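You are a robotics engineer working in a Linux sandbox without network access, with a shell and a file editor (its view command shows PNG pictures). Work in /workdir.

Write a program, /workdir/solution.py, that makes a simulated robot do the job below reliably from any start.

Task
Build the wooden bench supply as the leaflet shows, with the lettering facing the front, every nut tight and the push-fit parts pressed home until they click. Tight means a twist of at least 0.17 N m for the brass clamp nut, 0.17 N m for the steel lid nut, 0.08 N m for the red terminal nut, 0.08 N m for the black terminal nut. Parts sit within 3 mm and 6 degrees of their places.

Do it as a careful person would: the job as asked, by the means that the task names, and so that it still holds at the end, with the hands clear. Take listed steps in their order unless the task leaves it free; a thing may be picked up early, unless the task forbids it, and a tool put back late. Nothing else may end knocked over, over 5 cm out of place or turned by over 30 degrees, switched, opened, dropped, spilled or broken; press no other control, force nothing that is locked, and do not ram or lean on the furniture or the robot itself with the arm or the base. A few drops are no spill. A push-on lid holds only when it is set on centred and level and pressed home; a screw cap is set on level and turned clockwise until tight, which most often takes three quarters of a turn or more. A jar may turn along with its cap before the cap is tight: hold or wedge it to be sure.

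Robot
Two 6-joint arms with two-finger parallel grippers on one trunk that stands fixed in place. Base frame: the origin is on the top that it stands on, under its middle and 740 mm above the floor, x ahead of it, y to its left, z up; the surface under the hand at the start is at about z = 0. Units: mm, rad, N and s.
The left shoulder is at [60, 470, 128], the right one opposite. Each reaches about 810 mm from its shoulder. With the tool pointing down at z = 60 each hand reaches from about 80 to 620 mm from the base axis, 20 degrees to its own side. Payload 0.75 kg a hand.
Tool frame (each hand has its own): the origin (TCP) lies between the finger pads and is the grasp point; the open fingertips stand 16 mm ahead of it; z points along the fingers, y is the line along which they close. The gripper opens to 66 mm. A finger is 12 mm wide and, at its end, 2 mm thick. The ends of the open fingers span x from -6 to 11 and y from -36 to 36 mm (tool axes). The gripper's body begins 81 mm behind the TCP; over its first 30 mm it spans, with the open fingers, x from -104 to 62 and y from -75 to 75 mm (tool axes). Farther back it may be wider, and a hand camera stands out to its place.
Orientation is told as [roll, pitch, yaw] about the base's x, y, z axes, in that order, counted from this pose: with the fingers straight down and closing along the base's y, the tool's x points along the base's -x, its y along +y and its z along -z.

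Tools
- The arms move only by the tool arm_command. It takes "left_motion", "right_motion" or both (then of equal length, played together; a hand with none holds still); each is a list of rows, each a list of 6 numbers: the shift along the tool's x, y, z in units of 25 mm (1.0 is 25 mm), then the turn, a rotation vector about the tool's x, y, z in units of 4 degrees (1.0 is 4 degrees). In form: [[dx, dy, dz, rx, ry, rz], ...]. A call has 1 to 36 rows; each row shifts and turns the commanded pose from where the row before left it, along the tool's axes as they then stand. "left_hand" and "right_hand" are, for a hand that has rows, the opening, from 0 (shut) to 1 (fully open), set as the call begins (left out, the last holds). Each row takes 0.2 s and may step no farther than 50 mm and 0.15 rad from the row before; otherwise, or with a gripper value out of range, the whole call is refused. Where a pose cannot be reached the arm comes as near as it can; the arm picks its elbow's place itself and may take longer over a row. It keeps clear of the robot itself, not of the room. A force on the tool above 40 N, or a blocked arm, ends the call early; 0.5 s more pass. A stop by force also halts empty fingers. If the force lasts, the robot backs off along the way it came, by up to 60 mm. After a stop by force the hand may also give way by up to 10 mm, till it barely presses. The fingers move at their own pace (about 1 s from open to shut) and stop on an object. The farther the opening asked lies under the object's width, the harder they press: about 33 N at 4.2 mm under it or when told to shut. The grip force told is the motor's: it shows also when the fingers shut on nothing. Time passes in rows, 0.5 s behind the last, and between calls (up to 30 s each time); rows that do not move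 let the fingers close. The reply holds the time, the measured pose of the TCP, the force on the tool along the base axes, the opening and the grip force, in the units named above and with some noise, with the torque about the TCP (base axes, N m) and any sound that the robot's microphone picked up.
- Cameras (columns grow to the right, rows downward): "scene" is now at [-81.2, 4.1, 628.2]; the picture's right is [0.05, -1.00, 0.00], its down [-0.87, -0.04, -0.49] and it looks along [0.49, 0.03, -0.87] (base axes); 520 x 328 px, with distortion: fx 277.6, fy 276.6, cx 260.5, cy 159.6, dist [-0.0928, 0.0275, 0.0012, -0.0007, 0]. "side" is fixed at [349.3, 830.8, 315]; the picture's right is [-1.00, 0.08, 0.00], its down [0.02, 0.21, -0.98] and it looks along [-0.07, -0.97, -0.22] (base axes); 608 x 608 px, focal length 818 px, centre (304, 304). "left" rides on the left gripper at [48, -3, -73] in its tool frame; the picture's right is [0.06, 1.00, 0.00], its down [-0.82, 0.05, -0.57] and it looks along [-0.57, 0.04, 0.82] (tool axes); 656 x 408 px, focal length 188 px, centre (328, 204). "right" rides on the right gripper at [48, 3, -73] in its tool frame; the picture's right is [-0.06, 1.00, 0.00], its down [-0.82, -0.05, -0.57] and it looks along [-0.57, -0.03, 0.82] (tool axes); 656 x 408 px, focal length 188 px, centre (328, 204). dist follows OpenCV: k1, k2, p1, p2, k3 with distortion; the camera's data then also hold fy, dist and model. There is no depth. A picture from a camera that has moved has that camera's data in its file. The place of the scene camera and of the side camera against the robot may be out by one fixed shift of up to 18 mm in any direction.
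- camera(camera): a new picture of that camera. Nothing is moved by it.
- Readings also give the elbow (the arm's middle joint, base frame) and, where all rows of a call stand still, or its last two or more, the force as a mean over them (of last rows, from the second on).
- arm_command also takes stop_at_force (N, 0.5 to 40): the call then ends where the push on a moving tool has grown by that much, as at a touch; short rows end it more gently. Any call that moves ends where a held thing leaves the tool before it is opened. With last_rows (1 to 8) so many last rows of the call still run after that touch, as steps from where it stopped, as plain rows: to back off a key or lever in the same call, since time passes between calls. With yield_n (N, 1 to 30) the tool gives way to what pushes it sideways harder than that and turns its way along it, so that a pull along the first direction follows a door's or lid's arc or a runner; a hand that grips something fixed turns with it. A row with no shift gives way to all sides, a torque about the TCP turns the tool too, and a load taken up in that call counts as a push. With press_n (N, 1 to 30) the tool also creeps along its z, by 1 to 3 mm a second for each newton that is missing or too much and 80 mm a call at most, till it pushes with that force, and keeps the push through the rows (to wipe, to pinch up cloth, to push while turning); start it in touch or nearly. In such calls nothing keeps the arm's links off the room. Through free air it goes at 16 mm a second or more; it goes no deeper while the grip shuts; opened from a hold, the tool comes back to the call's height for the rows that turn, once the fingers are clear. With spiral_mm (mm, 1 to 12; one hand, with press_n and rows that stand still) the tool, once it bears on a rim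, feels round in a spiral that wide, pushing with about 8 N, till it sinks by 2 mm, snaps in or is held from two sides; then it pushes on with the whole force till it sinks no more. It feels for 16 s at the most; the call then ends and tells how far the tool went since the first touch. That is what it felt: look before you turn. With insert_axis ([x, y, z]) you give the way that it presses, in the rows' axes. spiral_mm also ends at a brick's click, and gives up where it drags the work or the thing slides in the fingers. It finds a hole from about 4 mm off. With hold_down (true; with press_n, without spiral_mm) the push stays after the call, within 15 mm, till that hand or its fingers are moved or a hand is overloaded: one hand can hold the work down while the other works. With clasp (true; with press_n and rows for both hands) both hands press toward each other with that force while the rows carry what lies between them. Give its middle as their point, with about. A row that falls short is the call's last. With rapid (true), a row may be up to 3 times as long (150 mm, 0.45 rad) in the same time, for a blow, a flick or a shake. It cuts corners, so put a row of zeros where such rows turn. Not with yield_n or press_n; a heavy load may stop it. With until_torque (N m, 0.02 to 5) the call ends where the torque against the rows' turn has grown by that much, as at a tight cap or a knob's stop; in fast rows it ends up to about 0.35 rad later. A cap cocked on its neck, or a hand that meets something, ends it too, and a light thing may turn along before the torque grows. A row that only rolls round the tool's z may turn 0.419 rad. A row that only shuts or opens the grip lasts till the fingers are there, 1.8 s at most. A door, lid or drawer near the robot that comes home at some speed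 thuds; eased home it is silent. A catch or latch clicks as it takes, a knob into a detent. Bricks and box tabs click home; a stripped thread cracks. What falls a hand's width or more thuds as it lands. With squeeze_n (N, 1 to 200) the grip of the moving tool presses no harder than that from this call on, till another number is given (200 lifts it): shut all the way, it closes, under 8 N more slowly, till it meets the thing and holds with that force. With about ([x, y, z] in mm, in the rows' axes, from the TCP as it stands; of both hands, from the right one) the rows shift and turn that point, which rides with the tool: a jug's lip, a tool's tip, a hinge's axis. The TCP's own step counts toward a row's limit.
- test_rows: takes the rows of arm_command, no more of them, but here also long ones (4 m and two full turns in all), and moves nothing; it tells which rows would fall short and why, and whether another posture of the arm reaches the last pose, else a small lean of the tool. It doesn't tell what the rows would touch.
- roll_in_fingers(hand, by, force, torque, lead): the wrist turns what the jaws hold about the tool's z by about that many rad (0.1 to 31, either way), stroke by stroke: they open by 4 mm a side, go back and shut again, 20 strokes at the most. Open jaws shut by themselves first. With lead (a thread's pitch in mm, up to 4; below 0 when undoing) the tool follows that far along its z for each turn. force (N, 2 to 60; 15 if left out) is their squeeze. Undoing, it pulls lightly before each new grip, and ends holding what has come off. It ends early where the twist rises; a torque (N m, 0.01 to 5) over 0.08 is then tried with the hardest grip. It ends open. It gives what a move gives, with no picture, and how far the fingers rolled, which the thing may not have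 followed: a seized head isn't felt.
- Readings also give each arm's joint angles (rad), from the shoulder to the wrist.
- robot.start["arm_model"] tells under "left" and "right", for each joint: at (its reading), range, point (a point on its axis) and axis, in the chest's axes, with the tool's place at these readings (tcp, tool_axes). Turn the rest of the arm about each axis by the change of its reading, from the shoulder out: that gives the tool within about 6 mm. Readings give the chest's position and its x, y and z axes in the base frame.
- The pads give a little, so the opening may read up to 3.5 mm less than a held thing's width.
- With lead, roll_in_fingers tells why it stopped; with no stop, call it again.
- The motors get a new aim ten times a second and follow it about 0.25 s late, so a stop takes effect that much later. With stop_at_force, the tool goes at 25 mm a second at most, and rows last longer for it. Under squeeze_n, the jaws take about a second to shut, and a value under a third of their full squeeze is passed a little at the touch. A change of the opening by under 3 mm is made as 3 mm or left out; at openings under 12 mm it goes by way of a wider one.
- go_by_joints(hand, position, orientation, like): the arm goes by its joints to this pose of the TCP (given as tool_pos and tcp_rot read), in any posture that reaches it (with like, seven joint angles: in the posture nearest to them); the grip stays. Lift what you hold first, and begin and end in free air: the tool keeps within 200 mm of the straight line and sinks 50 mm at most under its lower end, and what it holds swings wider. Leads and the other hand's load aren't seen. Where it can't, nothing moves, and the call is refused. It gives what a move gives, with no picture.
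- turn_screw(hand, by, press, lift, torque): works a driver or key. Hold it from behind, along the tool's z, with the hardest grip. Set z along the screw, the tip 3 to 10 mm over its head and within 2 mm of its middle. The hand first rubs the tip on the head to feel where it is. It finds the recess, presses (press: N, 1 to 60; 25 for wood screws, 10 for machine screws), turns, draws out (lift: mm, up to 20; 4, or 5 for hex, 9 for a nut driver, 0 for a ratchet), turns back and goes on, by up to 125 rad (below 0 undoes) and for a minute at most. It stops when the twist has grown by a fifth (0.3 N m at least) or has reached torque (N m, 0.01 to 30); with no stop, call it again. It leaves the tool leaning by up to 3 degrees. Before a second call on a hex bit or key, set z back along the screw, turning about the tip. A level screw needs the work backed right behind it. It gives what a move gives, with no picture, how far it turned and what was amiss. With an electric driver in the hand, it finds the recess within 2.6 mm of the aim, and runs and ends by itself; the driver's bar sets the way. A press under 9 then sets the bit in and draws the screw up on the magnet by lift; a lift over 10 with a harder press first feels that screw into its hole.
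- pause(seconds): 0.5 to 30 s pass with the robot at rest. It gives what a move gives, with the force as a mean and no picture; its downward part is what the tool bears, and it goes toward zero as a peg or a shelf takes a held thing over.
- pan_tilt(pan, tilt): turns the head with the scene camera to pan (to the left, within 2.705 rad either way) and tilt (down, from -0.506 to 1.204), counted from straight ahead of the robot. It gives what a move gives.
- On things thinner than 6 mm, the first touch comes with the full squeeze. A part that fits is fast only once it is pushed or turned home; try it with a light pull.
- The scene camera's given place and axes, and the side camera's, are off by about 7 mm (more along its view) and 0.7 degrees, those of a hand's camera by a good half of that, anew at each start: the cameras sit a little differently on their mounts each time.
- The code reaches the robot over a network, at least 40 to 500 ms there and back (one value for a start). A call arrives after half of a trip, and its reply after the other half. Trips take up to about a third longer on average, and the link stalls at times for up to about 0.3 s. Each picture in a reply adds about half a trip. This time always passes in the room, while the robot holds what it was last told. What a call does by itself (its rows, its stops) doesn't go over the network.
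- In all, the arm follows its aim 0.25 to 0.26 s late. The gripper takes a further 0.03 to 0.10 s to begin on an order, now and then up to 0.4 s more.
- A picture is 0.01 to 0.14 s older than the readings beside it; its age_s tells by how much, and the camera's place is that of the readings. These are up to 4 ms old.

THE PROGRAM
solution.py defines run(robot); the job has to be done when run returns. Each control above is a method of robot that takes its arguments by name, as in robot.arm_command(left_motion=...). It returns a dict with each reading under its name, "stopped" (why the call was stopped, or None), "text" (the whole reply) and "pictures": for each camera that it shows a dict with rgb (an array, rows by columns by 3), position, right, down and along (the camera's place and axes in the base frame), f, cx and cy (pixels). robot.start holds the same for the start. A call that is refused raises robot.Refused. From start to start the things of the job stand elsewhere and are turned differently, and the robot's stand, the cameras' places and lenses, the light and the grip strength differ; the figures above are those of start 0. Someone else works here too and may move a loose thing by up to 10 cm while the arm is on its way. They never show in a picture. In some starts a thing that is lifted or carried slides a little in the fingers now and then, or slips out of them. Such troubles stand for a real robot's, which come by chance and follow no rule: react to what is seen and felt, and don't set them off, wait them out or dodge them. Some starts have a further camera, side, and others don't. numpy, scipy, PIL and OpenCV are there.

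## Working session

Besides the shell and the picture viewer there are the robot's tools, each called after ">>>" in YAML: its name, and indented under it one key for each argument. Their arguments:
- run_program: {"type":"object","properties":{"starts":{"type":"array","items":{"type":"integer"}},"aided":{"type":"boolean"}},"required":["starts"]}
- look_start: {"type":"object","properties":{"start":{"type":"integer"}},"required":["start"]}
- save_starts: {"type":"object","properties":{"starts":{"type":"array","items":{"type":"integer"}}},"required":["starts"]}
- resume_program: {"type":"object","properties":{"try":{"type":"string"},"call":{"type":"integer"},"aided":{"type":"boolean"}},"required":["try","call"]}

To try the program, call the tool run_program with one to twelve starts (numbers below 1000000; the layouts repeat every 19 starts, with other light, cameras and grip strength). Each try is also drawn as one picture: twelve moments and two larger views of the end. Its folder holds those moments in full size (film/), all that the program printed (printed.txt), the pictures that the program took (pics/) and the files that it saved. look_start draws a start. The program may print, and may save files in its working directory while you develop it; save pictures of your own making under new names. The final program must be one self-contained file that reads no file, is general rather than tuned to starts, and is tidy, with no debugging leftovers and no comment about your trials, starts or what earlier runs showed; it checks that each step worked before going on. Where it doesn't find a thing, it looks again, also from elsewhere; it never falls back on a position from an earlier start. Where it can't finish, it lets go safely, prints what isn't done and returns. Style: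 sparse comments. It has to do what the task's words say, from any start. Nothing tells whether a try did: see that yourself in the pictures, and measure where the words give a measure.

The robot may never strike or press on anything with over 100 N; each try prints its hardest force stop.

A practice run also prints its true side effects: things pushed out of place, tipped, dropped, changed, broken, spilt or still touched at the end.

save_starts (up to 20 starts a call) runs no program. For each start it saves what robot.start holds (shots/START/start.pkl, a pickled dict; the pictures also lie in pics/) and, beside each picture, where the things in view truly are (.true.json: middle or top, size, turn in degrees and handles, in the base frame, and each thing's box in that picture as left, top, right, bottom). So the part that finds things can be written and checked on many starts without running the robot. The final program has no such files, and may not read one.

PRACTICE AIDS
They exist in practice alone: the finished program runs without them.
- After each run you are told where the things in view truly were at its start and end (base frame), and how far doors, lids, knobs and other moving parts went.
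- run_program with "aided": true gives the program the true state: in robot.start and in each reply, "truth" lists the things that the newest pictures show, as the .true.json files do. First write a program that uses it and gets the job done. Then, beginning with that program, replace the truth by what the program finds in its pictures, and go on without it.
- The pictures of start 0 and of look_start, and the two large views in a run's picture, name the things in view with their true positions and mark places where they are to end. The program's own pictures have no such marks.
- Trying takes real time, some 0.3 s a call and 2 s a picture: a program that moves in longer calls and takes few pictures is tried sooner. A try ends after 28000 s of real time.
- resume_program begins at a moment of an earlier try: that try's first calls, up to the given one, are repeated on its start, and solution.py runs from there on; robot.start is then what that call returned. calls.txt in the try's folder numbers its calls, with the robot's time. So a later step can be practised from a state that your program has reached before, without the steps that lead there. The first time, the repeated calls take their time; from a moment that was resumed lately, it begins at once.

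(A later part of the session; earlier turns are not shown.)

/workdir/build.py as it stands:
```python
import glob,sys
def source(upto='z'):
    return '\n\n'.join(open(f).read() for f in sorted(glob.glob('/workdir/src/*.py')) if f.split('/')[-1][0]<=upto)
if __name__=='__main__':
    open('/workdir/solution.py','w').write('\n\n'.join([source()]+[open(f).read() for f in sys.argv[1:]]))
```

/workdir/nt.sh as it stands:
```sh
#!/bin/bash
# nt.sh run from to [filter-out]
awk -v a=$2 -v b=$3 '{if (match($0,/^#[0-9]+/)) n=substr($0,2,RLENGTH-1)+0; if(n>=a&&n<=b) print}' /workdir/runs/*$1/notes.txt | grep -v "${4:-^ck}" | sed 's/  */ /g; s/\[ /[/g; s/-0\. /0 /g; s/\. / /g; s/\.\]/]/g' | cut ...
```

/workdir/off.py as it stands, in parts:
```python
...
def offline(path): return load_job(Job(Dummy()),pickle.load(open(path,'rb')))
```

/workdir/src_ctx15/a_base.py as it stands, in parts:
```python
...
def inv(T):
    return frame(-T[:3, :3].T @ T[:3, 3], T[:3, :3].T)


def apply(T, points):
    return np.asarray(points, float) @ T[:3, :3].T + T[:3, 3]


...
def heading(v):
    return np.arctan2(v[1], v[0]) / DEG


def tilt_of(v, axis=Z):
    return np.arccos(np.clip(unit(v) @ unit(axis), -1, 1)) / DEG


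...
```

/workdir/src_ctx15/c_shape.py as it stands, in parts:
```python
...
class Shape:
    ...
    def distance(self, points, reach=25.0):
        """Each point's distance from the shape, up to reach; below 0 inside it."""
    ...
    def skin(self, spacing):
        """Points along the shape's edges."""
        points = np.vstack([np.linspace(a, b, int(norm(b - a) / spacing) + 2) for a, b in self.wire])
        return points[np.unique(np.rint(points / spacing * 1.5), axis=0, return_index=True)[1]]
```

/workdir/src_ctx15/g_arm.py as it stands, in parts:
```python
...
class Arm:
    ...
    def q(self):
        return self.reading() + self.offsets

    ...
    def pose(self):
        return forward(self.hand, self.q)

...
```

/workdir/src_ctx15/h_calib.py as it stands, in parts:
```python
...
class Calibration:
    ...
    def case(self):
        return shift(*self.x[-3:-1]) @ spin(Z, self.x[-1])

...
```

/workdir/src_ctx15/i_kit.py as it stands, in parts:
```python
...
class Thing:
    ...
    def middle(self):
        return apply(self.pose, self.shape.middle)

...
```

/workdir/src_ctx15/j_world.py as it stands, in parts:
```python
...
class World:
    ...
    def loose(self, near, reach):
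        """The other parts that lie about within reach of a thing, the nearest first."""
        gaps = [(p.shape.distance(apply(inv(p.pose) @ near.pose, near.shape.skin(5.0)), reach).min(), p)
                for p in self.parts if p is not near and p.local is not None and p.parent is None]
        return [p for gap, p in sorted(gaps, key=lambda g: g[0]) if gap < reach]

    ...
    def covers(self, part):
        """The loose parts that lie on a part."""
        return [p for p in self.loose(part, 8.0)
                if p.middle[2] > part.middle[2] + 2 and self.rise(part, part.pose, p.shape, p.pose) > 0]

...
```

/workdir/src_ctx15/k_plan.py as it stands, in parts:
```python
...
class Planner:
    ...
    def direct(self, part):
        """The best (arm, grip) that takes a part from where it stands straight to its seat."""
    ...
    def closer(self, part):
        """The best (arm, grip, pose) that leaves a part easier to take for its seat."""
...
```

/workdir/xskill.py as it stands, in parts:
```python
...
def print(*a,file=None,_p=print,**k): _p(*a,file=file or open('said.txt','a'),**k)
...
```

```bash
cd /workdir; ls runs/043_start197; for s in 190 192 195 196 197 198 199 200 201 204 206 207; do echo "== $s"; grep -hE "While|Stopped|Not done|built" runs/043_start$s/said.txt | cut -c1-140 | uniq -c; done; cat xskill.py; cat e9.py
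```

```text
calls.txt
ck_done0.pkl
ck_done1.pkl
ck_done10.pkl
ck_done12.pkl
ck_done13.pkl
ck_done14.pkl
ck_done15.pkl
ck_done16.pkl
ck_done2.pkl
ck_done3.pkl
ck_done4.pkl
ck_done5.pkl
ck_done6.pkl
ck_done7.pkl
ck_done8.pkl
ck_done9.pkl
ck_held0.pkl
ck_held1.pkl
ck_held10.pkl
ck_held12.pkl
ck_held13.pkl
ck_held14.pkl
ck_held15.pkl
ck_held16.pkl
ck_held2.pkl
ck_held3.pkl
ck_held4.pkl
ck_held5.pkl
ck_held6.pkl
ck_held7.pkl
ck_held8.pkl
ck_held9.pkl
ck_prep.pkl
film
film.png
k
log.txt
notes.txt
o
pics
printed.txt
rec.pkl
said.txt
solution.py
sum.txt
== 190
      1 While fitting the disc: the disc slipped out of the fingers.
      1 The bench supply is built.
== 192
      3 While fitting the red nut: no grip was found for the red nut.
      1 The bench supply is built.
== 195
      1 The bench supply is built.
== 196
      1 The bench supply is built.
== 197
      8 While fitting the outlet: the right arm was stopped on its way.
      1 While fitting the outlet: the outlet did not come free.
      1 Not done: outlet.
== 198
      1 While fitting the red nut: no grip was found for the red nut.
      1 The bench supply is built.
== 199
      1 While fitting the lid nut: no grip was found for the lid nut.
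      1 While fitting the lid nut: the lid nut did not come between the fingers.
      2 While fitting the lid nut: no grip was found for the lid nut.
      1 While fitting the lid nut: the lid nut did not come free.
      1 While fitting the switch: no grip was found for the switch.
      1 The bench supply is built.
== 200
      2 While fitting the switch: the right arm was stopped on its way.
      1 The bench supply is built.
== 201
      1 While fitting the board: no grip was found for the board.
      1 The bench supply is built.
== 204
      1 The bench supply is built.
== 206
      1 While fitting the board: the board is not on its seat.
      1 While fitting the board: the case was not seen where it had been.
      9 While fitting the lid nut: no grip was found for the lid nut.
      1 Not done: lid nut.
== 207
      1 While fitting the transformer: the transformer stood beside its place.
      1 While fitting the disc: the disc slipped out of the fingers.
      1 While fitting the capacitor: the capacitor was not found.
      1 While fitting the capacitor: the capacitor is held the wrong way up.
      7 While fitting the capacitor: the left arm met something.
import traceback
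def safe(f,*a,**k):
    try: return f(*a,**k)
    except Overtime: raise
    except Exception: note('HOOK',traceback.format_exc()[-300:])
def hook(cls,name,after,before=lambda *a,**k:None):
    f=getattr(cls,name)
    def g(*a,**k):
        b=safe(before,*a,**k);r=f(*a,**k);safe(after,r,b,*a,**k);return r
    setattr(cls,name,g)
JOB=[None]
def N(): return '#%d'%JOB[0].link.robot.n
def perr(p): return g6(np.eye(4),inv(p.seated)@p.pose)
def keep(name,V,**more):
    os.makedirs('k',exist_ok=True);W=JOB[0].world
    pickle.dump(dict(views=[pack(v,name) for v in V],poses=[None if t.local is None else t.pose for t in W.things],held=[isinstance(t.parent,Arm) for t in W.things],truth=JOB[0].link.robot.truth,**more),open(f'k/{JOB[0].link.robot.n:04d}_{name.replace(" ","_")}.pkl','wb'))
def _m(ok,P0,job,p,V,*a,**k):
    s=Finder(job.world,V).judge(p,p.pose)[0];shot(f'{p.name} pick {s:.2f} {N()}',V,[(p.shape,p.pose)]);note(N(),f' measure {p.name} {ok} {s:.2f}',g6(P0,p.pose));keep('measure '+p.name,V,before=P0)
hook(Hands,'measure',_m,lambda job,p,*a,**k:p.pose)
def _t(F,P0,job,p,V,*a,**k): shot(p.name+' host %.2f '%F.score+N(),V,[(p.shape,p.pose)]);note(N(),f'   track {p.name} {F.score:.2f} n{F.count:.0f}',g6(P0,p.pose))
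hook(Hands,'track',_t,lambda job,p,*a,**k:p.pose)
def _h(F,L,job,arm,v,**k): p=arm.held;shot(p.name+' held %.2f '%F.score+N(),[v],[(p.shape,v.tool@p.local)]);note(N(),f'   hold {F.score:.2f}',g6(L,p.local),arm.get('finger_gap'));keep('hold '+p.name,[v],before=L,local=p.local)
hook(Hands,'check_hold',_h,lambda job,arm,v,**k:arm.held.local)
def _c(e,n,arm,*a,**k):
    if arm.held: note(N(),f'  close_in({arm.link.robot.n-n})',perr(arm.held) if hasattr(arm.held,'seat') else '')
hook(Arm,'close_in',_c,lambda arm,*a,**k:arm.link.robot.n)
hook(Arm,'dip',lambda r,b,arm,mm,*a,**k:(mm>0.5 or not k) and note(N(),'     dip %.1f'%mm,*a,perr(arm.held)[:3] if arm.held else arm.pose[:3,3],arm.get('ft_force').round(),extra(arm.link.reply)))
hook(Assembly,'observe',lambda r,b,job,arm,*a,**k:note('     seen',perr(arm.held),verdict(job,arm.held)))
hook(Assembly,'present',lambda r,b,job,arm,*a,**k:note(N(),'presented',perr(arm.held),verdict(job,arm.held)))
hook(Arm,'roll',lambda r,b,arm,to,*a,**k:arm.held and note(N(),'     roll %.2f lag %.3f tw %.2f'%(arm.rolled,SIDE[arm.hand]*arm.aim[5]-arm.rolled,arm.twist),perr(arm.held)[:3],arm.get('ft_force').round(),arm.get('finger_gap'),extra(arm.link.reply)[:70]))
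def truths(p): return [t for t in JOB[0].link.robot.truth if t['name']==NAMES.get(p.name)]
hook(Assembly,'nut_height',lambda r,b,job,arm,p:note(N(),'   nut at %.1f'%r,[t['foot_top_z'] for t in truths(p)]))
def _i(F,b,job,p,V): shot(p.name+' inspect %.2f '%F.score+N(),V,[(p.shape,p.pose)]);note(N(),'  inspect %.2f'%F.score,perr(p),verdict(job,p))
hook(Assembly,'inspect',_i,lambda job,p,V:keep('inspect '+p.name,V))
def _f(r,b,job,p,arm,g,*a): note(N(),'fetch',p.name,arm.hand,r,'lean %.0f'%tilt_of(arm.pose[:3,2],-Z),g6(inv(g.pose),p.local) if r else '')
hook(Hands,'fetch',_f)
for _n in('put_down','hand_over','find','find_case','press','lower'): hook(Job,_n,lambda r,b,job,*a,_n=_n,**k:note(N(),_n,'done'))
def _s(r,b,arm,*a,**k):
    e=extra(arm.link.reply)
    if e and 'torque grew' not in e and not e.startswith(('right joints','left joints')): note(N(),'      !',e[:200])
hook(Arm,'send',_s)
hook(Assembly,'present',lambda *a:None,lambda job,arm:save(job,'held%d'%job.world.parts.index(arm.held)))
import collections
STAT=collections.Counter()
for _c,_n in((Job,'put_down'),(Job,'find'),(Job,'press'),(Job,'find_case'),(Job,'stroke'),(Job,'fetch')): hook(_c,_n,lambda *a,**k:None,lambda *a,_n=_n,**k:STAT.update([_n]))
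hook(Arm,'close_in',lambda r,b,arm,T,*a,**k:a[1:2]==(3.0,) and STAT.update(['probe']))
def verdict(job,p):
    "true misfit of a part, in the case's frame"
    r=job.link.robot;c=[t for t in r.truth if t['name']==NAMES['case']];U=truths(p)
    if not c or not U: return ''
    C=tpose(c[0]);S=inv(job.world.case.pose)@p.seated;k=apply(S,p.shape.corners);m=(k.min(0)+k.max(0))/2
    t=min(U,key=lambda t:norm(apply(inv(C),t['centre'])-m));d=apply(inv(C),t['centre'])-m
    return 'true %.0f %.0f %.0f yaw %s tilt %s'%(*d,'-' if p.turns is ANY_TURN else round(wrap(t['yaw']-c[0]['yaw'])),t['tilt'])+(' h%.0f'%np.diff(t['foot_top_z'])[0])*int(p.thin)
def _d(r,t0,job,p):
    line=' '.join([N(),p.name,'snap'*p.fast,verdict(job,p),'%.0fs'%(time.time()-t0),*(f'{k}{v}' for k,v in STAT.items() if v>1 or k not in('fetch','probe'))]);STAT.clear()
    print(line,file=open('sum.txt','a'));note('==',line);save(job,'done%d'%job.world.parts.index(p))
hook(Job,'install',_d,lambda job,p:time.time())
_fit=Job.fit_part
def _fp(job,p,a):
    try: return _fit(job,p,a)
    except Trouble as e: note(N(),'TROUBLE',e);print(N(),p.name,'TROUBLE',e,file=open('sum.txt','a'));raise
Job.fit_part=_fp
import sys
def print(*a,file=None,_p=print,**k): _p(*a,file=file or open('said.txt','a'),**k)
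def say(*a): sys.stdout.write(' '.join(map(str,a))+'\n')
def begin(robot):
    if os.path.exists('/workdir/resume.txt'):
        JOB[0]=restore(robot,open('/workdir/resume.txt').read().strip());return JOB[0]
    job=JOB[0]=Job(Spy(robot));job.prepare();print('missing',[p.name for p in job.world.parts if p.local is None],ELBOW_OUT);save(job,'prep');return job
SKIP=()
def run(robot):
    t0=time.time();job=begin(robot);bad=[]
    for k,p in enumerate(job.world.parts):
        if not p.done and k not in SKIP:
            LIMIT[0]=min(time.time()+1100,t0+6600)
            try: job.install(p)
            except Exception as e:
                bad.append(p.name);say(N(),p.name,type(e).__name__,'' if isinstance(e,(Trouble,Overtime)) else traceback.format_exc()[-400:])
                if len(bad)>2 or p.name=='lid' or time.time()>t0+6600: return
                LIMIT[0]=time.time()+200
                try:
                    job.back_off()
                    for a in job.arms:
                        if a.held: job.stow(a)
                except Exception as e: say('cannot go on',e);return
                job.link.awaited=None
    LIMIT[0]=1e18;job.finish();say('end %.0f s'%(time.time()-t0),N(),bad)
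```

```bash
cd /workdir; cat runs/043_start197/sum.txt | sed -n 10,26p; ./nt.sh 043_start197 $(grep -m1 "outlet TROUBLE" runs/043_start197/sum.txt | sed 's/#\([0-9]*\).*/\1/' | awk '{print $1-25, $1+40}') | cut -c1-200 | head -50
```

```text
#794 lid nut  true 0 -0 0 yaw - tilt 0 305s stroke6
#932 lid nut  true -1 0 0 yaw - tilt 0 345s fetch2 put_down1 stroke6
#936 outlet TROUBLE the right arm was stopped on its way
#943 outlet TROUBLE the right arm was stopped on its way
#950 outlet TROUBLE the right arm was stopped on its way
#957 outlet TROUBLE the right arm was stopped on its way
#964 outlet TROUBLE the right arm was stopped on its way
#971 outlet TROUBLE the right arm was stopped on its way
#978 outlet TROUBLE the right arm was stopped on its way
#985 outlet TROUBLE the right arm was stopped on its way
#988 outlet TROUBLE the outlet did not come free
#1027 voltmeter snap true 0 1 1 yaw 0 tilt 0 79s fetch9
#1107 switch snap true 1 1 -0 yaw 0 tilt 0 120s fetch3 put_down2
#1267 red nut   412s fetch2 put_down1 stroke8
#1402 black nut   425s stroke8
#1434 knob snap true -0 0 1 yaw - tilt 0 70s
#911 roll -0.36 lag 0.010 tw 0.08 [0.8 0.2 0.7] [-1 -2 4] 20.8 
#912 roll 0.13 lag 0.010 tw 0.09 [1.1 0.3 0.7] [-2 -1 3] 20.8 
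#913 roll 0.62 lag 0.015 tw 0.30 [1.3 0.4 0.6] [0 -2 5] 20.8 
#914 dip 0.0 4 [1.3 0.4 0.6] [0 -1 8] 
#915 roll 0.70 lag 0.015 tw 0.28 [1.4 0.3 0.5] [0 0 9] 20.8 
#916 roll 0.77 lag 0.012 tw 0.18 [1.4 0.3 0.3] [0 0 8] 20.8 
#920 track lid 0.56 n691 [-0.1 -0.2 0 0 0 0 ]
#920 nut at 0.9 [[78.0, 93.0], [78.0, 93.0]]
#926 dip 0.0 4 [0.3 -0.9 1 ] [-5 -5 6] 
#927 roll -2.70 lag 0.011 tw 0.27 [-0.1 -1.2 1 ] [-2 -4 6] 19.9 
#928 roll -2.61 lag 0.009 tw 0.27 [-0.2 -1.1 1 ] [-3 -5 6] 19.9 
#929 roll -2.54 lag 0.013 tw 0.35 [-0.3 -1 1.1] [-2 -4 6] 19.9 
== #932 lid nut true -1 0 0 yaw - tilt 0 345s fetch2 put_down1 stroke6
#936 TROUBLE the right arm was stopped on its way
#943 TROUBLE the right arm was stopped on its way
#950 TROUBLE the right arm was stopped on its way
#957 TROUBLE the right arm was stopped on its way
#964 TROUBLE the right arm was stopped on its way
#971 TROUBLE the right arm was stopped on its way
```

```bash
cd /workdir; cat runs/043_start207/sum.txt; cat runs/043_start206/sum.txt; cat runs/043_start199/sum.txt
```

```text
#157 transformer TROUBLE the transformer stood beside its place
#205 transformer  true 1 -1 -0 yaw - tilt 0 178s probe2 press1
#244 disc TROUBLE the disc slipped out of the fingers
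#318 disc  true 1 -1 -0 yaw - tilt 0 172s fetch2 find1
#449 brass nut  true 1 0 -0 yaw - tilt 0 349s stroke8
#524 board  true -0 -0 1 yaw -1 tilt 2 127s press1
#616 heat sink snap true 0 -1 -0 yaw 0 tilt 0 112s fetch2 put_down1
#672 capacitor TROUBLE the capacitor was not found
#765 capacitor TROUBLE the capacitor is held the wrong way up
#161 transformer  true 0 -1 -0 yaw - tilt 0 104s press1
#209 disc  true 0 0 -0 yaw - tilt 0 122s probe2
#341 brass nut  true 0 0 -0 yaw - tilt 0 388s stroke8
#434 board TROUBLE the board is not on its seat
#476 board TROUBLE the case was not seen where it had been
#530 board  true -0 0 0 yaw 0 tilt 1 400s fetch3 probe6 find1 find_case1 put_down1
#607 heat sink snap true -0 -0 -0 yaw 0 tilt 0 119s fetch2 put_down1
#682 capacitor snap true -0 0 -0 yaw 0 tilt 0 181s probe4
#750 back panel  true -0 0 1 yaw 0 tilt 1 h62 209s press1
#814 front panel  true -0 0 0 yaw 0 tilt 0 h60 173s press1
#848 lid  true -1 0 1 yaw 0 tilt 0 49s
#848 lid nut TROUBLE no grip was found for the lid nut
#862 lid nut TROUBLE no grip was found for the lid nut
#876 lid nut TROUBLE no grip was found for the lid nut
#890 lid nut TROUBLE no grip was found for the lid nut
#904 lid nut TROUBLE no grip was found for the lid nut
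#918 lid nut TROUBLE no grip was found for the lid nut
#984 lid nut TROUBLE no grip was found for the lid nut
#1050 lid nut TROUBLE no grip was found for the lid nut
#1116 lid nut TROUBLE no grip was found for the lid nut
#1308 lid nut  true -0 0 0 yaw - tilt 0 483s find8 fetch2 put_down1 probe2 stroke6
#1373 outlet snap true -1 1 1 yaw -180 tilt 0 112s fetch2 put_down1
#1412 voltmeter snap true -1 -0 1 yaw -1 tilt 0 83s
#1502 switch snap true -1 -1 -0 yaw -1 tilt 0 160s fetch3 put_down2
#1633 red nut   426s stroke8
#1762 black nut   467s stroke8
#1797 knob snap true -2 -1 1 yaw - tilt 0 77s
#139 transformer  true -1 -1 -0 yaw - tilt 0 87s
#175 disc  true -1 0 -0 yaw - tilt 0 71s
#303 brass nut  true 0 -1 -0 yaw - tilt 0 361s stroke8
#389 board  true 1 1 0 yaw 0 tilt 1 135s press2
#447 heat sink snap true -0 -0 -0 yaw 0 tilt 0 97s probe2
#522 capacitor snap true -0 -0 -0 yaw 0 tilt 0 102s fetch2 put_down1
#581 back panel  true -0 0 -0 yaw 0 tilt 0 h60 154s press1
#650 front panel  true 1 0 -0 yaw 0 tilt 0 h60 189s press1
#690 lid  true -1 0 0 yaw 0 tilt 0 75s
#690 lid nut TROUBLE no grip was found for the lid nut
#748 lid nut TROUBLE the lid nut did not come between the fingers
#816 lid nut TROUBLE no grip was found for the lid nut
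#835 lid nut TROUBLE no grip was found for the lid nut
#875 lid nut TROUBLE the lid nut did not come free
#1005 lid nut  true -1 0 0 yaw - tilt 0 585s find5 fetch6 put_down2 stroke6
#1232 lid nut  true -0 -0 0 yaw - tilt 0 539s find1 fetch3 put_down1 probe3 stroke6
#1296 outlet snap true -1 0 1 yaw -180 tilt 0 111s fetch3 put_down1
#1329 voltmeter snap true -1 -0 1 yaw 0 tilt 0 70s
#1334 switch TROUBLE no grip was found for the switch
#1409 switch snap true -1 0 0 yaw -180 tilt 0 108s fetch3 find1 put_down1
#1547 red nut   436s stroke8
#1689 black nut   479s stroke9
#1730 knob snap true -1 0 1 yaw - tilt 0 94s probe2
```

```bash
cd /workdir; cat off.py data.py pic.py rc.py; sed -n '/^#933 /,/^#937 /p' runs/043_start197/log.txt | grep -v -E "^(left|right)_(joint|elbow|wrist|grip|finger|ft|tcp)|^chest|^head|^left" | cut -c1-400
```

```text
import pickle,os,sys
from build import source
exec(source()+open('/workdir/xdev.py').read())
class Dummy:
    Refused=RuntimeError
    start=pickle.load(open('/workdir/shots/0/start.pkl','rb'))
def offline(path): return load_job(Job(Dummy()),pickle.load(open(path,'rb')))
import os
from dev import *
def rpose(r,h): return frame(r[h+'_tool_pos'],Rotation.from_euler('xyz',r[h+'_tcp_rot']).as_matrix()@DOWN)
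def load(path):
    S,tr=pickle.load(open(path+'/shots.pkl','rb'))
    for s in S: s['pic']['rgb']=cv2.imdecode(s['pic']['rgb'],1)
    return S,tr
def tpose(t): return shift(*t['centre'][:2])@spin(Z,t['yaw'])
def mask(v,T,gap):
    uv=np.mgrid[2:408:4,2:656:4][::-1].reshape(2,-1).T
    hit=cast_all(v,[(fingers(gap),T)],uv)[3].reshape(102,164)>=0
    v.blind=cv2.resize(cv2.dilate(hit.astype(np.uint8),np.ones((3,3))),(656,408),interpolation=cv2.INTER_NEAREST)
def balance(views):
    M=Mosaic(views,0,step=6);g=M.rgb[M.seen];g=g[(g[:,1]>g[:,0]*1.05)&(g[:,1]>g[:,2]*.97)&(g.min(1)>50)];return np.float32(MAT_COLOUR/np.median(g,0))
def views12(st):
    S,tr=load(f'runs/012_start{st}');C=pickle.load(open(f'v/cal{st}.pkl','rb'))[0];V=[]
    for s,c in zip(S[1:],C):
        if s['tag']=='gap': continue
        v=View(s['pic']);v.pose=c[2];v.hand=s['h'];mask(v,c[3],66);V.append(v)
    for h in SIDE:
        g=balance([v for v in V if v.hand==h])
        for v in V:
            if v.hand==h: v.balance(g)
    return V,tr
def crop(v,c,half,size=300):
    u=v.project(np.array(c,float));z=apply(inv(v.pose),c)[2];r=half*v.f/z
    M=np.array([[-size/2/r,0,size/2+u[0]*size/2/r],[0,-size/2/r,size/2+u[1]*size/2/r]])
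    return np.clip(cv2.warpAffine(v.rgb,M,(size,size),flags=cv2.INTER_CUBIC),0,255).astype(np.uint8)[...,::-1].copy()
def nearest(V,c,n,r=20):
    V=[v for v in V if v.sees(v.project(np.array(c)+r*np.array([[0,0,0],[1,0,0],[-1,0,0],[0,1,0],[0,-1,0]]))).all()]
    return sorted(V,key=lambda v:norm(v.pose[:3,3]-c))[:n]
def named(tr,n): return [t for t in tr if n in t['name']][0]
def rectify(v,T,x0,x1,y0,y1,z,s=8,grid=10):
    x,y=np.meshgrid(np.arange(x0,x1,1/s),np.arange(y1,y0,-1/s));uv=v.project(apply(T,np.dstack([x,y,x*0+z]))).astype(np.float32)
    im=np.clip(cv2.remap(v.rgb,uv,None,cv2.INTER_CUBIC),0,255).astype(np.uint8)[...,::-1].copy()
    if grid:
        for a in range(int(np.ceil(x0/grid))*grid,int(x1),grid):
            cv2.putText(im,str(a),(int((a-x0)*s)-8,10),0,.33,(0,255,255),1)
            for b in range(int(np.ceil(y0/grid))*grid,int(y1),grid): cv2.drawMarker(im,(int((a-x0)*s),int((y1-b)*s)),(0,255,255),0,4)
        for b in range(int(np.ceil(y0/grid))*grid,int(y1),grid): cv2.putText(im,str(b),(0,int((y1-b)*s)+3),0,.33,(0,255,255),1)
    return im
def unpack(d):
    v=View(dict(rgb=cv2.imdecode(d['png'],1),f=d['f'],cx=d['centre'][0]+.5,cy=d['centre'][1]+.5,position=d['pose'][:3,3],right=d['pose'][:3,0],down=d['pose'][:3,1],along=d['pose'][:3,2]),d['gains'])
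    v.gains=d['gains'];v.tool,v.gap,v.tag,v.hand=d['tool'],d['gap'],d['tag'],d['h'];v.hide([(fingers(v.gap),v.tool)]);return v
def views(path,tag=None): return [unpack(d) for d in pickle.load(open(path+'/views.pkl','rb')) if tag is None or d['tag']==tag]
def truth_of(st,name):
    return [x for x in json.load(open(f'/workdir/shots/{st}/pics/000_scene.true.json'))['things'] if name in x['name']]
def seeing(V,c,r,n):
    W=[v for v in V if v.sees(v.project(c+r*np.array([[0,0,0],[1,0,0],[-1,0,0],[0,1,0],[0,-1,0]]))).all()]
    return sorted(W,key=lambda v:norm(v.pose[:3,3]-c))[:n]
def sheet(ims,n,size=240,name='a'):
    ims=[cv2.resize(i,(size,size),interpolation=cv2.INTER_AREA) for i in ims];ims+=[ims[0]*0]*(-len(ims)%n)
    cv2.imwrite(f'/workdir/v/{name}.png',np.vstack([np.hstack(ims[k:k+n]) for k in range(0,len(ims),n)]))
def survey_data(st):
    if st<19:
        V,tr=views12(st);return V,tr,None
    p=glob.glob(f'runs/*_start{st}/views.pkl')[-1][:-10];V=views(p);C,_,tr=pickle.load(open(p+'/truth.pkl','rb'))
    G=[]
    for h in SIDE:
        W=[v for v in V if v.hand==h];g=white_balance(W)
        for v in W: v.balance(g)
        G.append(g*W[0].gains)
    if os.environ.get('G'): print(st,G)
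    return V,tr,C
STS=[2,3,8,10,13,16,19,23,24,25,28,30,33]
def kept(run,pat):
    run=sorted(glob.glob('/workdir/runs/*'+run))[-1];out=[]
    for f in sorted(glob.glob(f'{run}/k/*{pat}*')):
        d=pickle.load(open(f,'rb'));d['views']=[unpack(v) for v in d['views']];W=World();d['file']=f.split('/')[-1][:-4]
        for t,T,h in zip(W.things,d['poses'],d['held']):
            t.local=None if h else T
            if h: d['part'],d['pose']=t,T
        d['W']=W;out.append(d)
    return out
def zoom(v,c,mm,items,size=380):
    u=v.project(np.array(c,float));r=mm*v.f/apply(inv(v.pose),c)[2];return overlay(v,items,roi=np.clip(np.r_[u-r,u+r],0,np.r_[v.size,v.size]).astype(int),size=size)
MN='MAT PINE FOAM CREAM WOOD BLACK WHITE STEEL BRASS COPPER RED BLUE NAVY GREEN HOLE DISPLAY'.split()
def explain(F):
    for o in F.outlines:
        uv=o.view.project(apply(F.pose,o.points));A,B=o.view.sample(uv-1.5*o.across),o.view.sample(uv+1.5*o.across);key=[tuple(sorted(c)) for c in np.where(o.known,o.colours,-1)]
        for k in sorted(set(key)):
            i=np.array([x==k for x in key]);flip=o.colours[i,0]>o.colours[i,1];a=np.where(flip[:,None],B[i],A[i]);b=np.where(flip[:,None],A[i],B[i])
            if i.sum()>8: print('  ',[MN[c] if c>=0 else '?' for c in k],i.sum(),'support %.2f'%o.support[i].mean(),np.median(a,0).round(),'%.2f'%(likeness(a,k[0]).mean()),np.median(b,0).round(),'%.2f'%likeness(b,k[1]).mean())
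def run_views(run,lo,hi,ck='prep'):
    "the hand pictures of a run between two calls, placed by its calibration"
    from pic import pics
    import off
    d=glob.glob(f'/workdir/runs/*{run}')[0];j=off.offline(f'{d}/ck_{ck}.pkl');V=[]
    for n,f in pics(run)[0].items():
        h=f[:-4].split('_')[-1]
        if lo<=n<=hi and h in SIDE:
            c=json.load(open(f[:-4]+'.json'));c['rgb']=cv2.imread(f)[...,::-1];a=j.arms[h=='right'];v=off.View(c,a.gains);v.arm,v.gap,v.n=a,66,n
            v.reading=joints(h,v.pose@inv(a.camera));V.append(a.locate(v))
    return j,V
import glob,sys,cv2,numpy as np,re
def pics(run):
    d=glob.glob(f'/workdir/runs/*{run}')[0]
    C=[int(l.split()[0]) for l in open(d+'/calls.txt') if l.strip().endswith('camera')]
    P=sorted((int(re.search(r'/(\d+)_',f[len(d):]).group(1)),f) for f in glob.glob(d+'/pics/*.png'));P=[f for n,f in P if n>0]
    return dict(zip(C,P)),len(C),len(P)
if __name__=='__main__':
    I=[]
    for a in sys.argv[1:]:
        run,n=a.split(':');M,c,p=pics(run);k=min(M,key=lambda k:abs(k-int(n)));print(run,k,M[k][-16:],c,p);I.append(cv2.resize(cv2.imread(M[k]),(656,408)))
    I+=[0*I[0]]*(len(I)%2);cv2.imwrite('v/a.png',np.vstack([np.hstack(I[k:k+2]) for k in range(0,len(I),2)]))
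import pickle,sys,glob,numpy as np
np.set_printoptions(precision=2,suppress=True,linewidth=200)
def recs(run):
    f=open(glob.glob(f'/workdir/runs/*{run}/rec.pkl')[0],'rb')
    while True:
        try: yield pickle.load(f)
        except Exception: return
if __name__=='__main__':
  for n,k,a,r in recs(sys.argv[1]):
    if int(sys.argv[2])<=n<=int(sys.argv[3]):
        h='left' if 'left_motion' in a else 'right'
        print(n,h[0],{x.replace(h+'_',''):(len(y) if x.endswith('motion') else round(y,2)) for x,y in a.items()},np.round(r[h+'_tool_pos']),'q6 %.2f'%r[h+'_joint angles'][-1],'gap',r[h+'_finger_gap'],r[h+'_grip_force'],np.round(r[h+'_ft_force']),r[h+'_wrist_torque'][2],(r['stopped'] or '')[:50])
#933 arm_command {'right_motion': 1, 'right_hand': 1.0}
time_s: 1560.5
right_tool_pos: [366.6, -121.0, 126.8]
right_mean force: [-0.97, -1.0, -3.09]
right joints allow a turn about the tool's z of: [5.585, -0.524]
#934 arm_command {'right_motion': 34}
time_s: 1568.1
right_tool_pos: [149.5, -286.9, 66.3]
right joints allow a turn about the tool's z of: [2.618, -3.316]
#936 arm_command {'right_motion': 3}
time_s: 1569.3
right_tool_pos: [134.4, -340.6, 52.0]
right hand out of reach, approached as far as the arm can: row 2 (row 2: the arm would meet the robot's body; short by 7.0 mm and 0.0 rad)
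right joints allow a turn about the tool's z of: [0.0, -1.745]
#937 arm_command {'right_motion': 2}
```

```bash
cd /workdir; cat > t.py <<'E'
from off import *
import time
for run,ck,k in (('192','done13',14),('198','done13',14),('199','done8',9),('199','done12',13),('201','done2',3),('206','done8',9)):
    j=offline(f'runs/043_start{run}/ck_{ck}.pkl');W=j.world;p=W.parts[k];P=j.planner
    print(run,p.name,p.pose[:3,3].round(),'tilt',round(tilt_of(p.pose[:3,2])),'case',W.case.pose[:2,3].round(),round(heading(W.case.pose[:3,0])),'covers',[q.name for q in W.covers(p)],'loose',[(q.name,q.middle.round()) for q in W.loose(p,40)])
    print('   dists',[(t.name,round(t.shape.distance(apply(inv(t.pose)@p.pose,p.shape.skin(5.0)),60).min())) for t in W.things if t is not p and t.local is not None and t.shape.distance(apply(inv(t.pose)@p.pose,p.shape.skin(5.0)),60).min()<50])
    print('   direct',P.direct(p)[0],'closer',P.closer(p)[0])
E
python3 t.py; for s in 192 198 201; do grep -E "TROUBLE|red nut|board" runs/043_start$s/sum.txt; done
```

```text
192 red nut [220. -86.   0.] tilt 0 case [329. -83.] -99 covers [] loose []
   dists [('case', 14), ('board', 42), ('front panel', 19)]
   direct inf closer 1.9776578273270746
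198 red nut [ 332. -250.    1.] tilt 1 case [192. -80.] 91 covers [] loose []
   dists []
   direct 0.03818291745466595 closer 0.16018836566726596
199 lid nut [427. -53.  -6.] tilt 0 case [214. -70.] -84 covers [] loose []
   dists [('lid nut', 41), ('leaflet', 40)]
   direct inf closer inf
199 switch [ 337. -131.    6.] tilt 82 case [215. -66.] -84 covers [] loose []
   dists [('case', 16), ('back panel', 21)]
   direct inf closer 3.728742328963839
201 board [502. 181.  -6.] tilt 0 case [202. -81.] -68 covers [] loose [('back panel', array([432., 149.,  36.]))]
   dists [('back panel', 27), ('rack', 14), ('leaflet', 27)]
   direct inf closer inf
206 lid nut [413. -26.   0.] tilt 0 case [309. -33.] -74 covers [] loose []
   dists [('case', 6), ('transformer', 18), ('disc', 32), ('brass nut', 41), ('back panel', 11), ('lid nut', 41)]
   direct inf closer inf
#427 board  true -0 1 0 yaw 0 tilt 3 113s press1
#1258 red nut TROUBLE no grip was found for the red nut
#1328 red nut TROUBLE no grip was found for the red nut
#1398 red nut TROUBLE no grip was found for the red nut
#1626 red nut   764s fetch3 find4 put_down1 stroke8
#360 board  true -1 0 0 yaw -1 tilt 1 85s
#1114 red nut TROUBLE no grip was found for the red nut
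#1237 red nut   424s fetch2 find2 stroke8
#289 board TROUBLE no grip was found for the board
#347 board  true 1 0 0 yaw -1 tilt 1 118s find1
#1342 red nut   432s stroke8
```

```bash
cd /workdir; ./nt.sh 043_start199 690 900 "dip\|roll\|close_in\|^ck" | head -60; echo; ./nt.sh 043_start199 1329 1410 "dip\|roll\|close_in\|^ck"
```

```text
#690 track case 0.29 n122 [-0.6 0.3 0 0.7 0 0 ]
#690 inspect 0.48 [-0.6 0.7 1 -0.5 -0.5 0 ] true -1 0 0 yaw 0 tilt 0
== #690 lid true -1 0 0 yaw 0 tilt 0 75s
#690 TROUBLE no grip was found for the lid nut
#704 find done
#709 measure lid nut True 0.76 [0.7 2.8 -0.1 0.1 0 0 ]
#722 hold 0.76 [-0.1 0.2 -0.2 0.1 0.5 0.1] 20.0
#722 fetch lid nut right True lean 38 [0.1 0.2 -0.1 0.1 0.6 0.1]
#725 hold 0.72 [-0.6 0.1 0.8 0 -0.2 0 ] 20.0
#734 put_down done
#740 measure lid nut True 0.54 [-16.3 10.5 -0.8 -1.9 -3 179.1]
#748 TROUBLE the lid nut did not come between the fingers
#756 measure lid nut False -0.17 [0 0 0 0 0 0]
#756 fetch lid nut left False lean 38 
#816 find done
#816 TROUBLE no grip was found for the lid nut
#830 find done
#835 measure lid nut True 0.74 [0.4 3.2 -1.1 6.9 -1 0 ]
#835 fetch lid nut right False lean 45 
#835 TROUBLE no grip was found for the lid nut
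#849 find done
#854 measure lid nut True 0.58 [-1.4 4.1 0.9 -0.8 -0.2 -16 ]
#866 hold 0.41 [-3.4 0.1 6.3 0 -0.1 0.1] 20.5
#866 fetch lid nut right True lean 2 [-3.7 0.1 5.2 0 -0.1 0.1]
#868 hold 0.36 [0 0 0.3 0 -0.2 0 ] 20.5
#875 put_down done
#875 TROUBLE the lid nut did not come free
#889 find done
#894 measure lid nut True 0.61 [0.1 1.7 0.5 0 0.1 0 ]

#1334 measure switch True 0.49 [-0.4 -0.1 -1.7 0 0.1 4.7]
#1334 fetch switch right False lean 41 
#1334 TROUBLE no grip was found for the switch
#1348 find done
#1353 measure switch True 0.44 [-0.3 2.1 0 0 -0.1 -1.3]
#1366 hold 0.37 [-0.2 0.1 -0.1 -0.1 -0.6 0.2] 20.8
#1366 fetch switch right True lean 41 [-1.4 0.1 0.2 -0.1 -0.8 0.2]
#1368 hold 0.44 [-0.1 0.1 0.1 -0.1 1.4 0.1] 20.8
#1375 put_down done
#1380 measure switch True 0.45 [0.4 0.4 -1.8 0.1 0 0.5]
#1394 hold 0.57 [-1.5 0.1 0.8 -0.3 -0.4 0.2] 20.8
#1394 fetch switch right True lean 1 [-1.4 0.1 0.7 -0.3 -0.4 0.2]
#1396 hold 0.27 [-0.1 0 0.2 0 0.2 0 ] 20.8
#1396 track case 0.45 n500 [-0.5 0.5 0.3 -0.1 0.2 0 ]
#1398 hold 0.23 [0 0 0.1 0 0.3 0 ] 20.8
#1398 track lid 0.39 n958 [-0.2 -0.1 -0.1 0.3 -0.1 0 ]
#1398 presented [0.3 -1.4 28.8 -0.2 -0.4 0 ] true 0 -1 30 yaw -180 tilt 0
#1403 hold 0.28 [0.1 0 -0.3 0 0 0 ] 20.8
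#1403 track lid 0.40 n508 [-0.1 -1.1 -0.4 -0.3 0.4 0.6]
 seen [-1.4 -0.9 8.1 0.1 0.3 -0.4] true 0 -1 8 yaw -180 tilt 0
#1406 ! heard: snap
== #1409 switch snap true -1 0 0 yaw -180 tilt 0 108s fetch3 find1 put_down1
```

```bash
cd /workdir; ./nt.sh 043_start192 1240 1510 "dip\|roll\|close_in\|^ck" | head -40; echo; ./nt.sh 043_start198 1085 1150 "dip\|roll\|close_in\|^ck"; sed -n '/^def white_balance/,$p' src/f_find.py | head -5; cat src/f_find.py
```

```text
#1247 measure red nut False 0.21 [0 0 0 0 0 0]
#1247 fetch red nut right False lean 14 
#1258 find done
#1258 TROUBLE no grip was found for the red nut
#1328 find done
#1328 TROUBLE no grip was found for the red nut
#1398 find done
#1398 TROUBLE no grip was found for the red nut
#1468 find done
#1473 measure red nut True 0.24 [-1 0.2 1 0 0 0 ]
#1487 hold 0.23 [0 0.1 0.1 0 0 0 ] 15.4
#1487 fetch red nut right True lean 14 [-0.4 0.1 0.1 0 0.1 0 ]
#1489 hold 0.31 [0 0.3 0.3 0 0.1 0.1] 15.4
#1496 put_down done
#1502 measure red nut True 0.51 [0.3 1.5 0.8 0 0 0 ]
#1510 hold 0.59 [-0.7 -0.1 0.5 0 0.4 0 ] 15.1
#1510 fetch red nut left True lean 1 [-1.9 -0.1 -0.3 0 0.2 0 ]

#1091 hold 0.48 [0.3 0 -0.1 -0.1 1.8 0.1] 20.7
#1091 track lid 0.42 n646 [0.2 -0.6 0.2 0 0.2 -0.1]
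 seen [1.5 0 5 0.2 1.8 -0.2] true -1 0 7 yaw 0 tilt 2
#1095 ! heard: snap
== #1098 switch snap true -0 -1 -0 yaw 0 tilt 0 113s fetch2 put_down1
#1103 measure red nut False -0.24 [0 0 0 0 0 0]
#1103 fetch red nut right False lean 1 
#1114 find done
#1114 TROUBLE no grip was found for the red nut
#1128 find done
#1133 measure red nut True 0.51 [-0.1 -0.1 0 0 0 0 ]
#1141 hold 0.69 [-0.6 -0.2 0.1 0 0.3 0 ] 15.4
#1141 fetch red nut right True lean 1 [-1.1 -0.2 -0.8 0 0.2 0 ]
#1143 hold 0.62 [-0.2 -0.1 0.3 0 0.4 0 ] 15.4
#1143 track case 0.47 n862 [-0.8 1.1 -0.3 0.1 0.4 0.1]
#1145 hold 0.49 [0.2 0 0.1 0 0.6 0 ] 15.4
#1145 track lid 0.47 n1604 [0.4 -0.1 0.2 0 -0.2 0 ]
#1145 presented [0.7 -0.6 26.4 -0.1 0.5 0.4] 
def white_balance(views):
    """Channel gains that give the mat its usual colour."""
    mosaic = Mosaic(views, 0, step=6.0)
    rgb = mosaic.rgb[mosaic.seen]
    green = (rgb[:, 1] > 1.05 * rgb[:, 0]) & (rgb[:, 1] > 0.97 * rgb[:, 2]) & (rgb.min(1) > 50)
# ---------------------------------------------------------------- searching from above

AREA = (-30, 700, -560, 560)


def square(point, reach):
    return point[0] - reach, point[0] + reach, point[1] - reach, point[1] + reach


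class Mosaic:
    """Views blended into one picture of a level plane; rows run along x, columns along y."""

    def __init__(self, views, level, area=AREA, step=2.0):
        self.corner, self.step = np.array([area[0], area[2]], float), step
        x, y = np.mgrid[area[0]:area[1]:step, area[2]:area[3]:step]
        points = np.dstack([x, y, np.full_like(x, level)]).astype(np.float32)
        total, weights = np.zeros_like(points), np.full(x.shape, 1e-12, np.float32)
        for view in views:
            q = (points - view.pose[:3, 3].astype(np.float32)) @ view.pose[:3, :3].astype(np.float32)
            uv = view.pixels(q)
            height = view.pose[2, 3] - level
            weight = (height ** 2 / (q ** 2).sum(-1)) ** 8 * (200 / height) ** 4 * view.sees(uv)
            total += view.sample(uv) * weight[..., None]
            weights += weight
        self.rgb, self.seen = total / weights[..., None], weights > 1e-7
        self.maps = {}

    def like(self, colour):
        if colour not in self.maps:
            self.maps[colour] = np.where(self.seen, likeness(self.rgb, colour), 0.3).astype(np.float32)
        return self.maps[colour]

    def shows(self, colour):
        """Where a material may be, which is never where the mat is."""
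        return (1 - 0.9 * self.like(MAT)) * (0.7 * self.like(colour) + 0.3 * (1 - self.like(PINE)))

    def search(self, shape, rest, yaws, count=3):
        """The best (score, pose) for a shape that lies in the pose rest, shifted and turned."""
        n = int(shape.radius / self.step) + 5
        grid = np.mgrid[-n:n + 1, -n:n + 1].reshape(2, -1).T * self.step
        best, turn = np.full(self.seen.shape, -np.inf, np.float32), np.zeros(self.seen.shape)
        shown = {colour: self.shows(colour) for colour in np.unique(shape.colour)}
        for yaw in yaws:
            T = inv(spin(Z, yaw) @ rest)
            face = shape.cast(apply(T, (0, 0, 3000)), np.c_[grid, np.full(len(grid), -3000)] @ T[:3, :3].T)[1]
            face = face.reshape(2 * n + 1, -1)
            inside = face >= 0
            rim = cv2.dilate(inside.astype(np.uint8), np.ones((7, 7))) > cv2.dilate(inside.astype(np.uint8), np.ones((3, 3)))
            score, total = 0.0, 0.0
            for colour in np.unique(shape.colour[face[inside]]):
                mask = inside & (shape.colour[face] == colour)
                share = mask.sum() / inside.sum()
                kernel = mask / mask.sum() * share ** 0.5 - rim / rim.sum() * share ** 0.5 * 0.7
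                score = score + cv2.filter2D(shown[colour], -1, kernel.astype(np.float32))
                total += share ** 0.5
            turn[score / total > best] = yaw
            best = np.maximum(best, score / total)
        found = []
        for _ in range(count):
            i, j = np.unravel_index(best.argmax(), best.shape)
            found.append((float(best[i, j]), shift(*(self.corner + self.step * np.array([i, j]))) @ spin(Z, turn[i, j]) @ rest))
            cv2.circle(best, (int(j), int(i)), int(max(0.6 * shape.radius, 16) / self.step), -np.inf, -1)
        return found


def white_balance(views):
    """Channel gains that give the mat its usual colour."""
    mosaic = Mosaic(views, 0, step=6.0)
    rgb = mosaic.rgb[mosaic.seen]
    green = (rgb[:, 1] > 1.05 * rgb[:, 0]) & (rgb[:, 1] > 0.97 * rgb[:, 2]) & (rgb.min(1) > 50)
    return np.float32(MAT_COLOUR / np.median(rgb[green], 0) if green.sum() > 50 else (1, 1, 1))


def nearest_views(views, point, radius, count):
    """The closest views that show all around a point."""
    around = point + radius * np.array([0 * X, X, -X, Y, -Y])
    cost = [norm(v.pose[:3, 3] - point) * (3 - 2 * v.sees(v.project(around)).mean()) if v.sees(v.project(point)) else np.inf
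            for v in views]
    return [views[k] for k in np.argsort(cost)[:count] if cost[k] < np.inf]


def colour_match(views, shape, T, others):
    """How much better a shape explains the colours within its outline than their background does, and those around it."""
    inside, around = [np.zeros((0, 2))], []
    for view in views:
        uv = view.project(apply(T, shape.corners))
        low, high = np.clip([uv.min(0), uv.max(0)], 0, view.size)
        step = max(np.sqrt(np.prod(high - low) / 400), 0.5)
        grid = np.stack(np.meshgrid(*(np.arange(a - 3 - 4 * step, b + 3 + 4 * step, step) for a, b in zip(low, high))), -1)
        uv = grid.reshape(-1, 2)
        depth, colour, _, _ = cast_all(view, [(shape, T)], uv)
        beyond, behind, _, _ = cast_all(view, others, uv)
        away = step * cv2.distanceTransform(np.uint8(colour < 0).reshape(grid.shape[:2]), cv2.DIST_L2, 3).ravel()
        seen, visible = view.sample(uv), view.sees(uv)
        background = likeness(seen, np.maximum(behind, MAT))
        inside.append(np.c_[likeness(seen, colour) - 0.5 * background, colour][visible & (depth < beyond)])
        own = np.max([likeness(seen, c) for c in np.unique(shape.colour)], 0)
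        around += list(np.maximum(background, 1 - own)[visible & (away > 1.5) & (away < 3 + 4 * step)])
    gain, colour = np.vstack(inside).T
    if len(gain) < 20 or not around:
        return 0.0, 0.0
    return np.average(gain, weights=np.bincount(colour.astype(int))[colour.astype(int)] ** -0.4), np.mean(around)


def shows_bore(views, point):
    """Whether a level face is much darker at a point than around it."""
    rings = point + np.array([np.c_[circle(0, 0, r, 8), np.zeros(8)] for r in (0.8, 1.6, 6.5)])
    lights = [view.sample(view.project(rings)).mean(2) for view in views]
    return np.median([light[:2].min() / (np.median(light[2]) + 1) for light in lights]) < 0.6


def ends_swapped(views, T):
    """Whether a capacitor shows its steel top where pose T has its leads."""
    votes = []
    for view, (z, way) in itertools.product(views, ((30, 1), (0, -1))):
        uv = view.project(apply(T, [np.c_[circle(0, 0, 5, 12), [z] * 12]]))
        if tilt_of(view.pose[:3, 3] - apply(T, z * Z), way * T[:3, 2]) < 76 and view.sees(uv).all():
            votes.append(way * (likeness(view.sample(uv), STEEL).mean() - 0.65))
    return np.mean(votes or 0) < -0.2


def stripe_turn(view, T):
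    """How far a capacitor is turned from pose T, by the cross scored in its top and the stripe on its rim."""
    a = np.arange(360) * DEG
    uv = view.project(apply(T, [np.c_[-r * np.cos(a), -r * np.sin(a), [30] * 360] for r in (2.5, 3.5, 4.5, 5.5, 6.5, 9.1, 9.7)]))
    light = np.log(view.sample(uv).mean(2) + 10)
    top, rim = light[:5].mean(0).reshape(4, 90).mean(0), light[5:].mean(0)
    cross = (np.roll(top, 14) + np.roll(top, -14)) / 2 - top
    if tilt_of(view.pose[:3, 3] - apply(T, 30 * Z), T[:3, 2]) > 55 or not view.sees(uv[:5]).all() or cross.max() < 0.04:
        return 0.0

    def stripe(turn):
        beside = max(rim[turn + k * np.arange(32, 45)].mean() for k in SIDES)
        return rim[turn + np.arange(-16, 17)].mean() - beside + 0.2 * (abs(turn) <= 45)
    return max(cross.argmax() + 45 + 90 * np.arange(-2, 2), key=stripe)


def leaflet_solids(mosaic):
    """A wedge that holds the leaning leaflet, from the white sheet at the far side of the mat."""
    white = np.uint8(mosaic.like(WHITE) > np.maximum(mosaic.like(MAT), 0.4))
    white[:int((440 - mosaic.corner[0]) / mosaic.step)] = 0
    white = cv2.morphologyEx(cv2.morphologyEx(white, cv2.MORPH_CLOSE, np.ones((5, 5))), cv2.MORPH_OPEN, np.ones((9, 9)))
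    _, label, stats, _ = cv2.connectedComponentsWithStats(white)
    wide = np.flatnonzero(stats[1:, cv2.CC_STAT_WIDTH] * mosaic.step > 200) + 1
    points = np.argwhere(np.isin(label, wide)) * mosaic.step + mosaic.corner
    points = points[np.abs(points[:, 1]) < 480]
    x = points[:, 0].min(initial=720)
    y0, y1 = np.percentile(points[points[:, 0] < x + 30, 1], (0, 100)) if len(points) else (-200, 200)
    return [prism(rectangle(x, x + 200, y0, y1), 0, 300, WHITE, rectangle(x + 150, x + 200, y0, y1))]


def wall_distance(views):
    """How far to the right the mat ends at the wall."""
    mosaic = Mosaic(views, 0, (240, 520, -800, -540), 4.0)
    ends = np.flatnonzero(np.percentile(mosaic.like(MAT), 80, axis=0) < 0.4)
    return 800 - mosaic.step * ends.max(initial=0)
```

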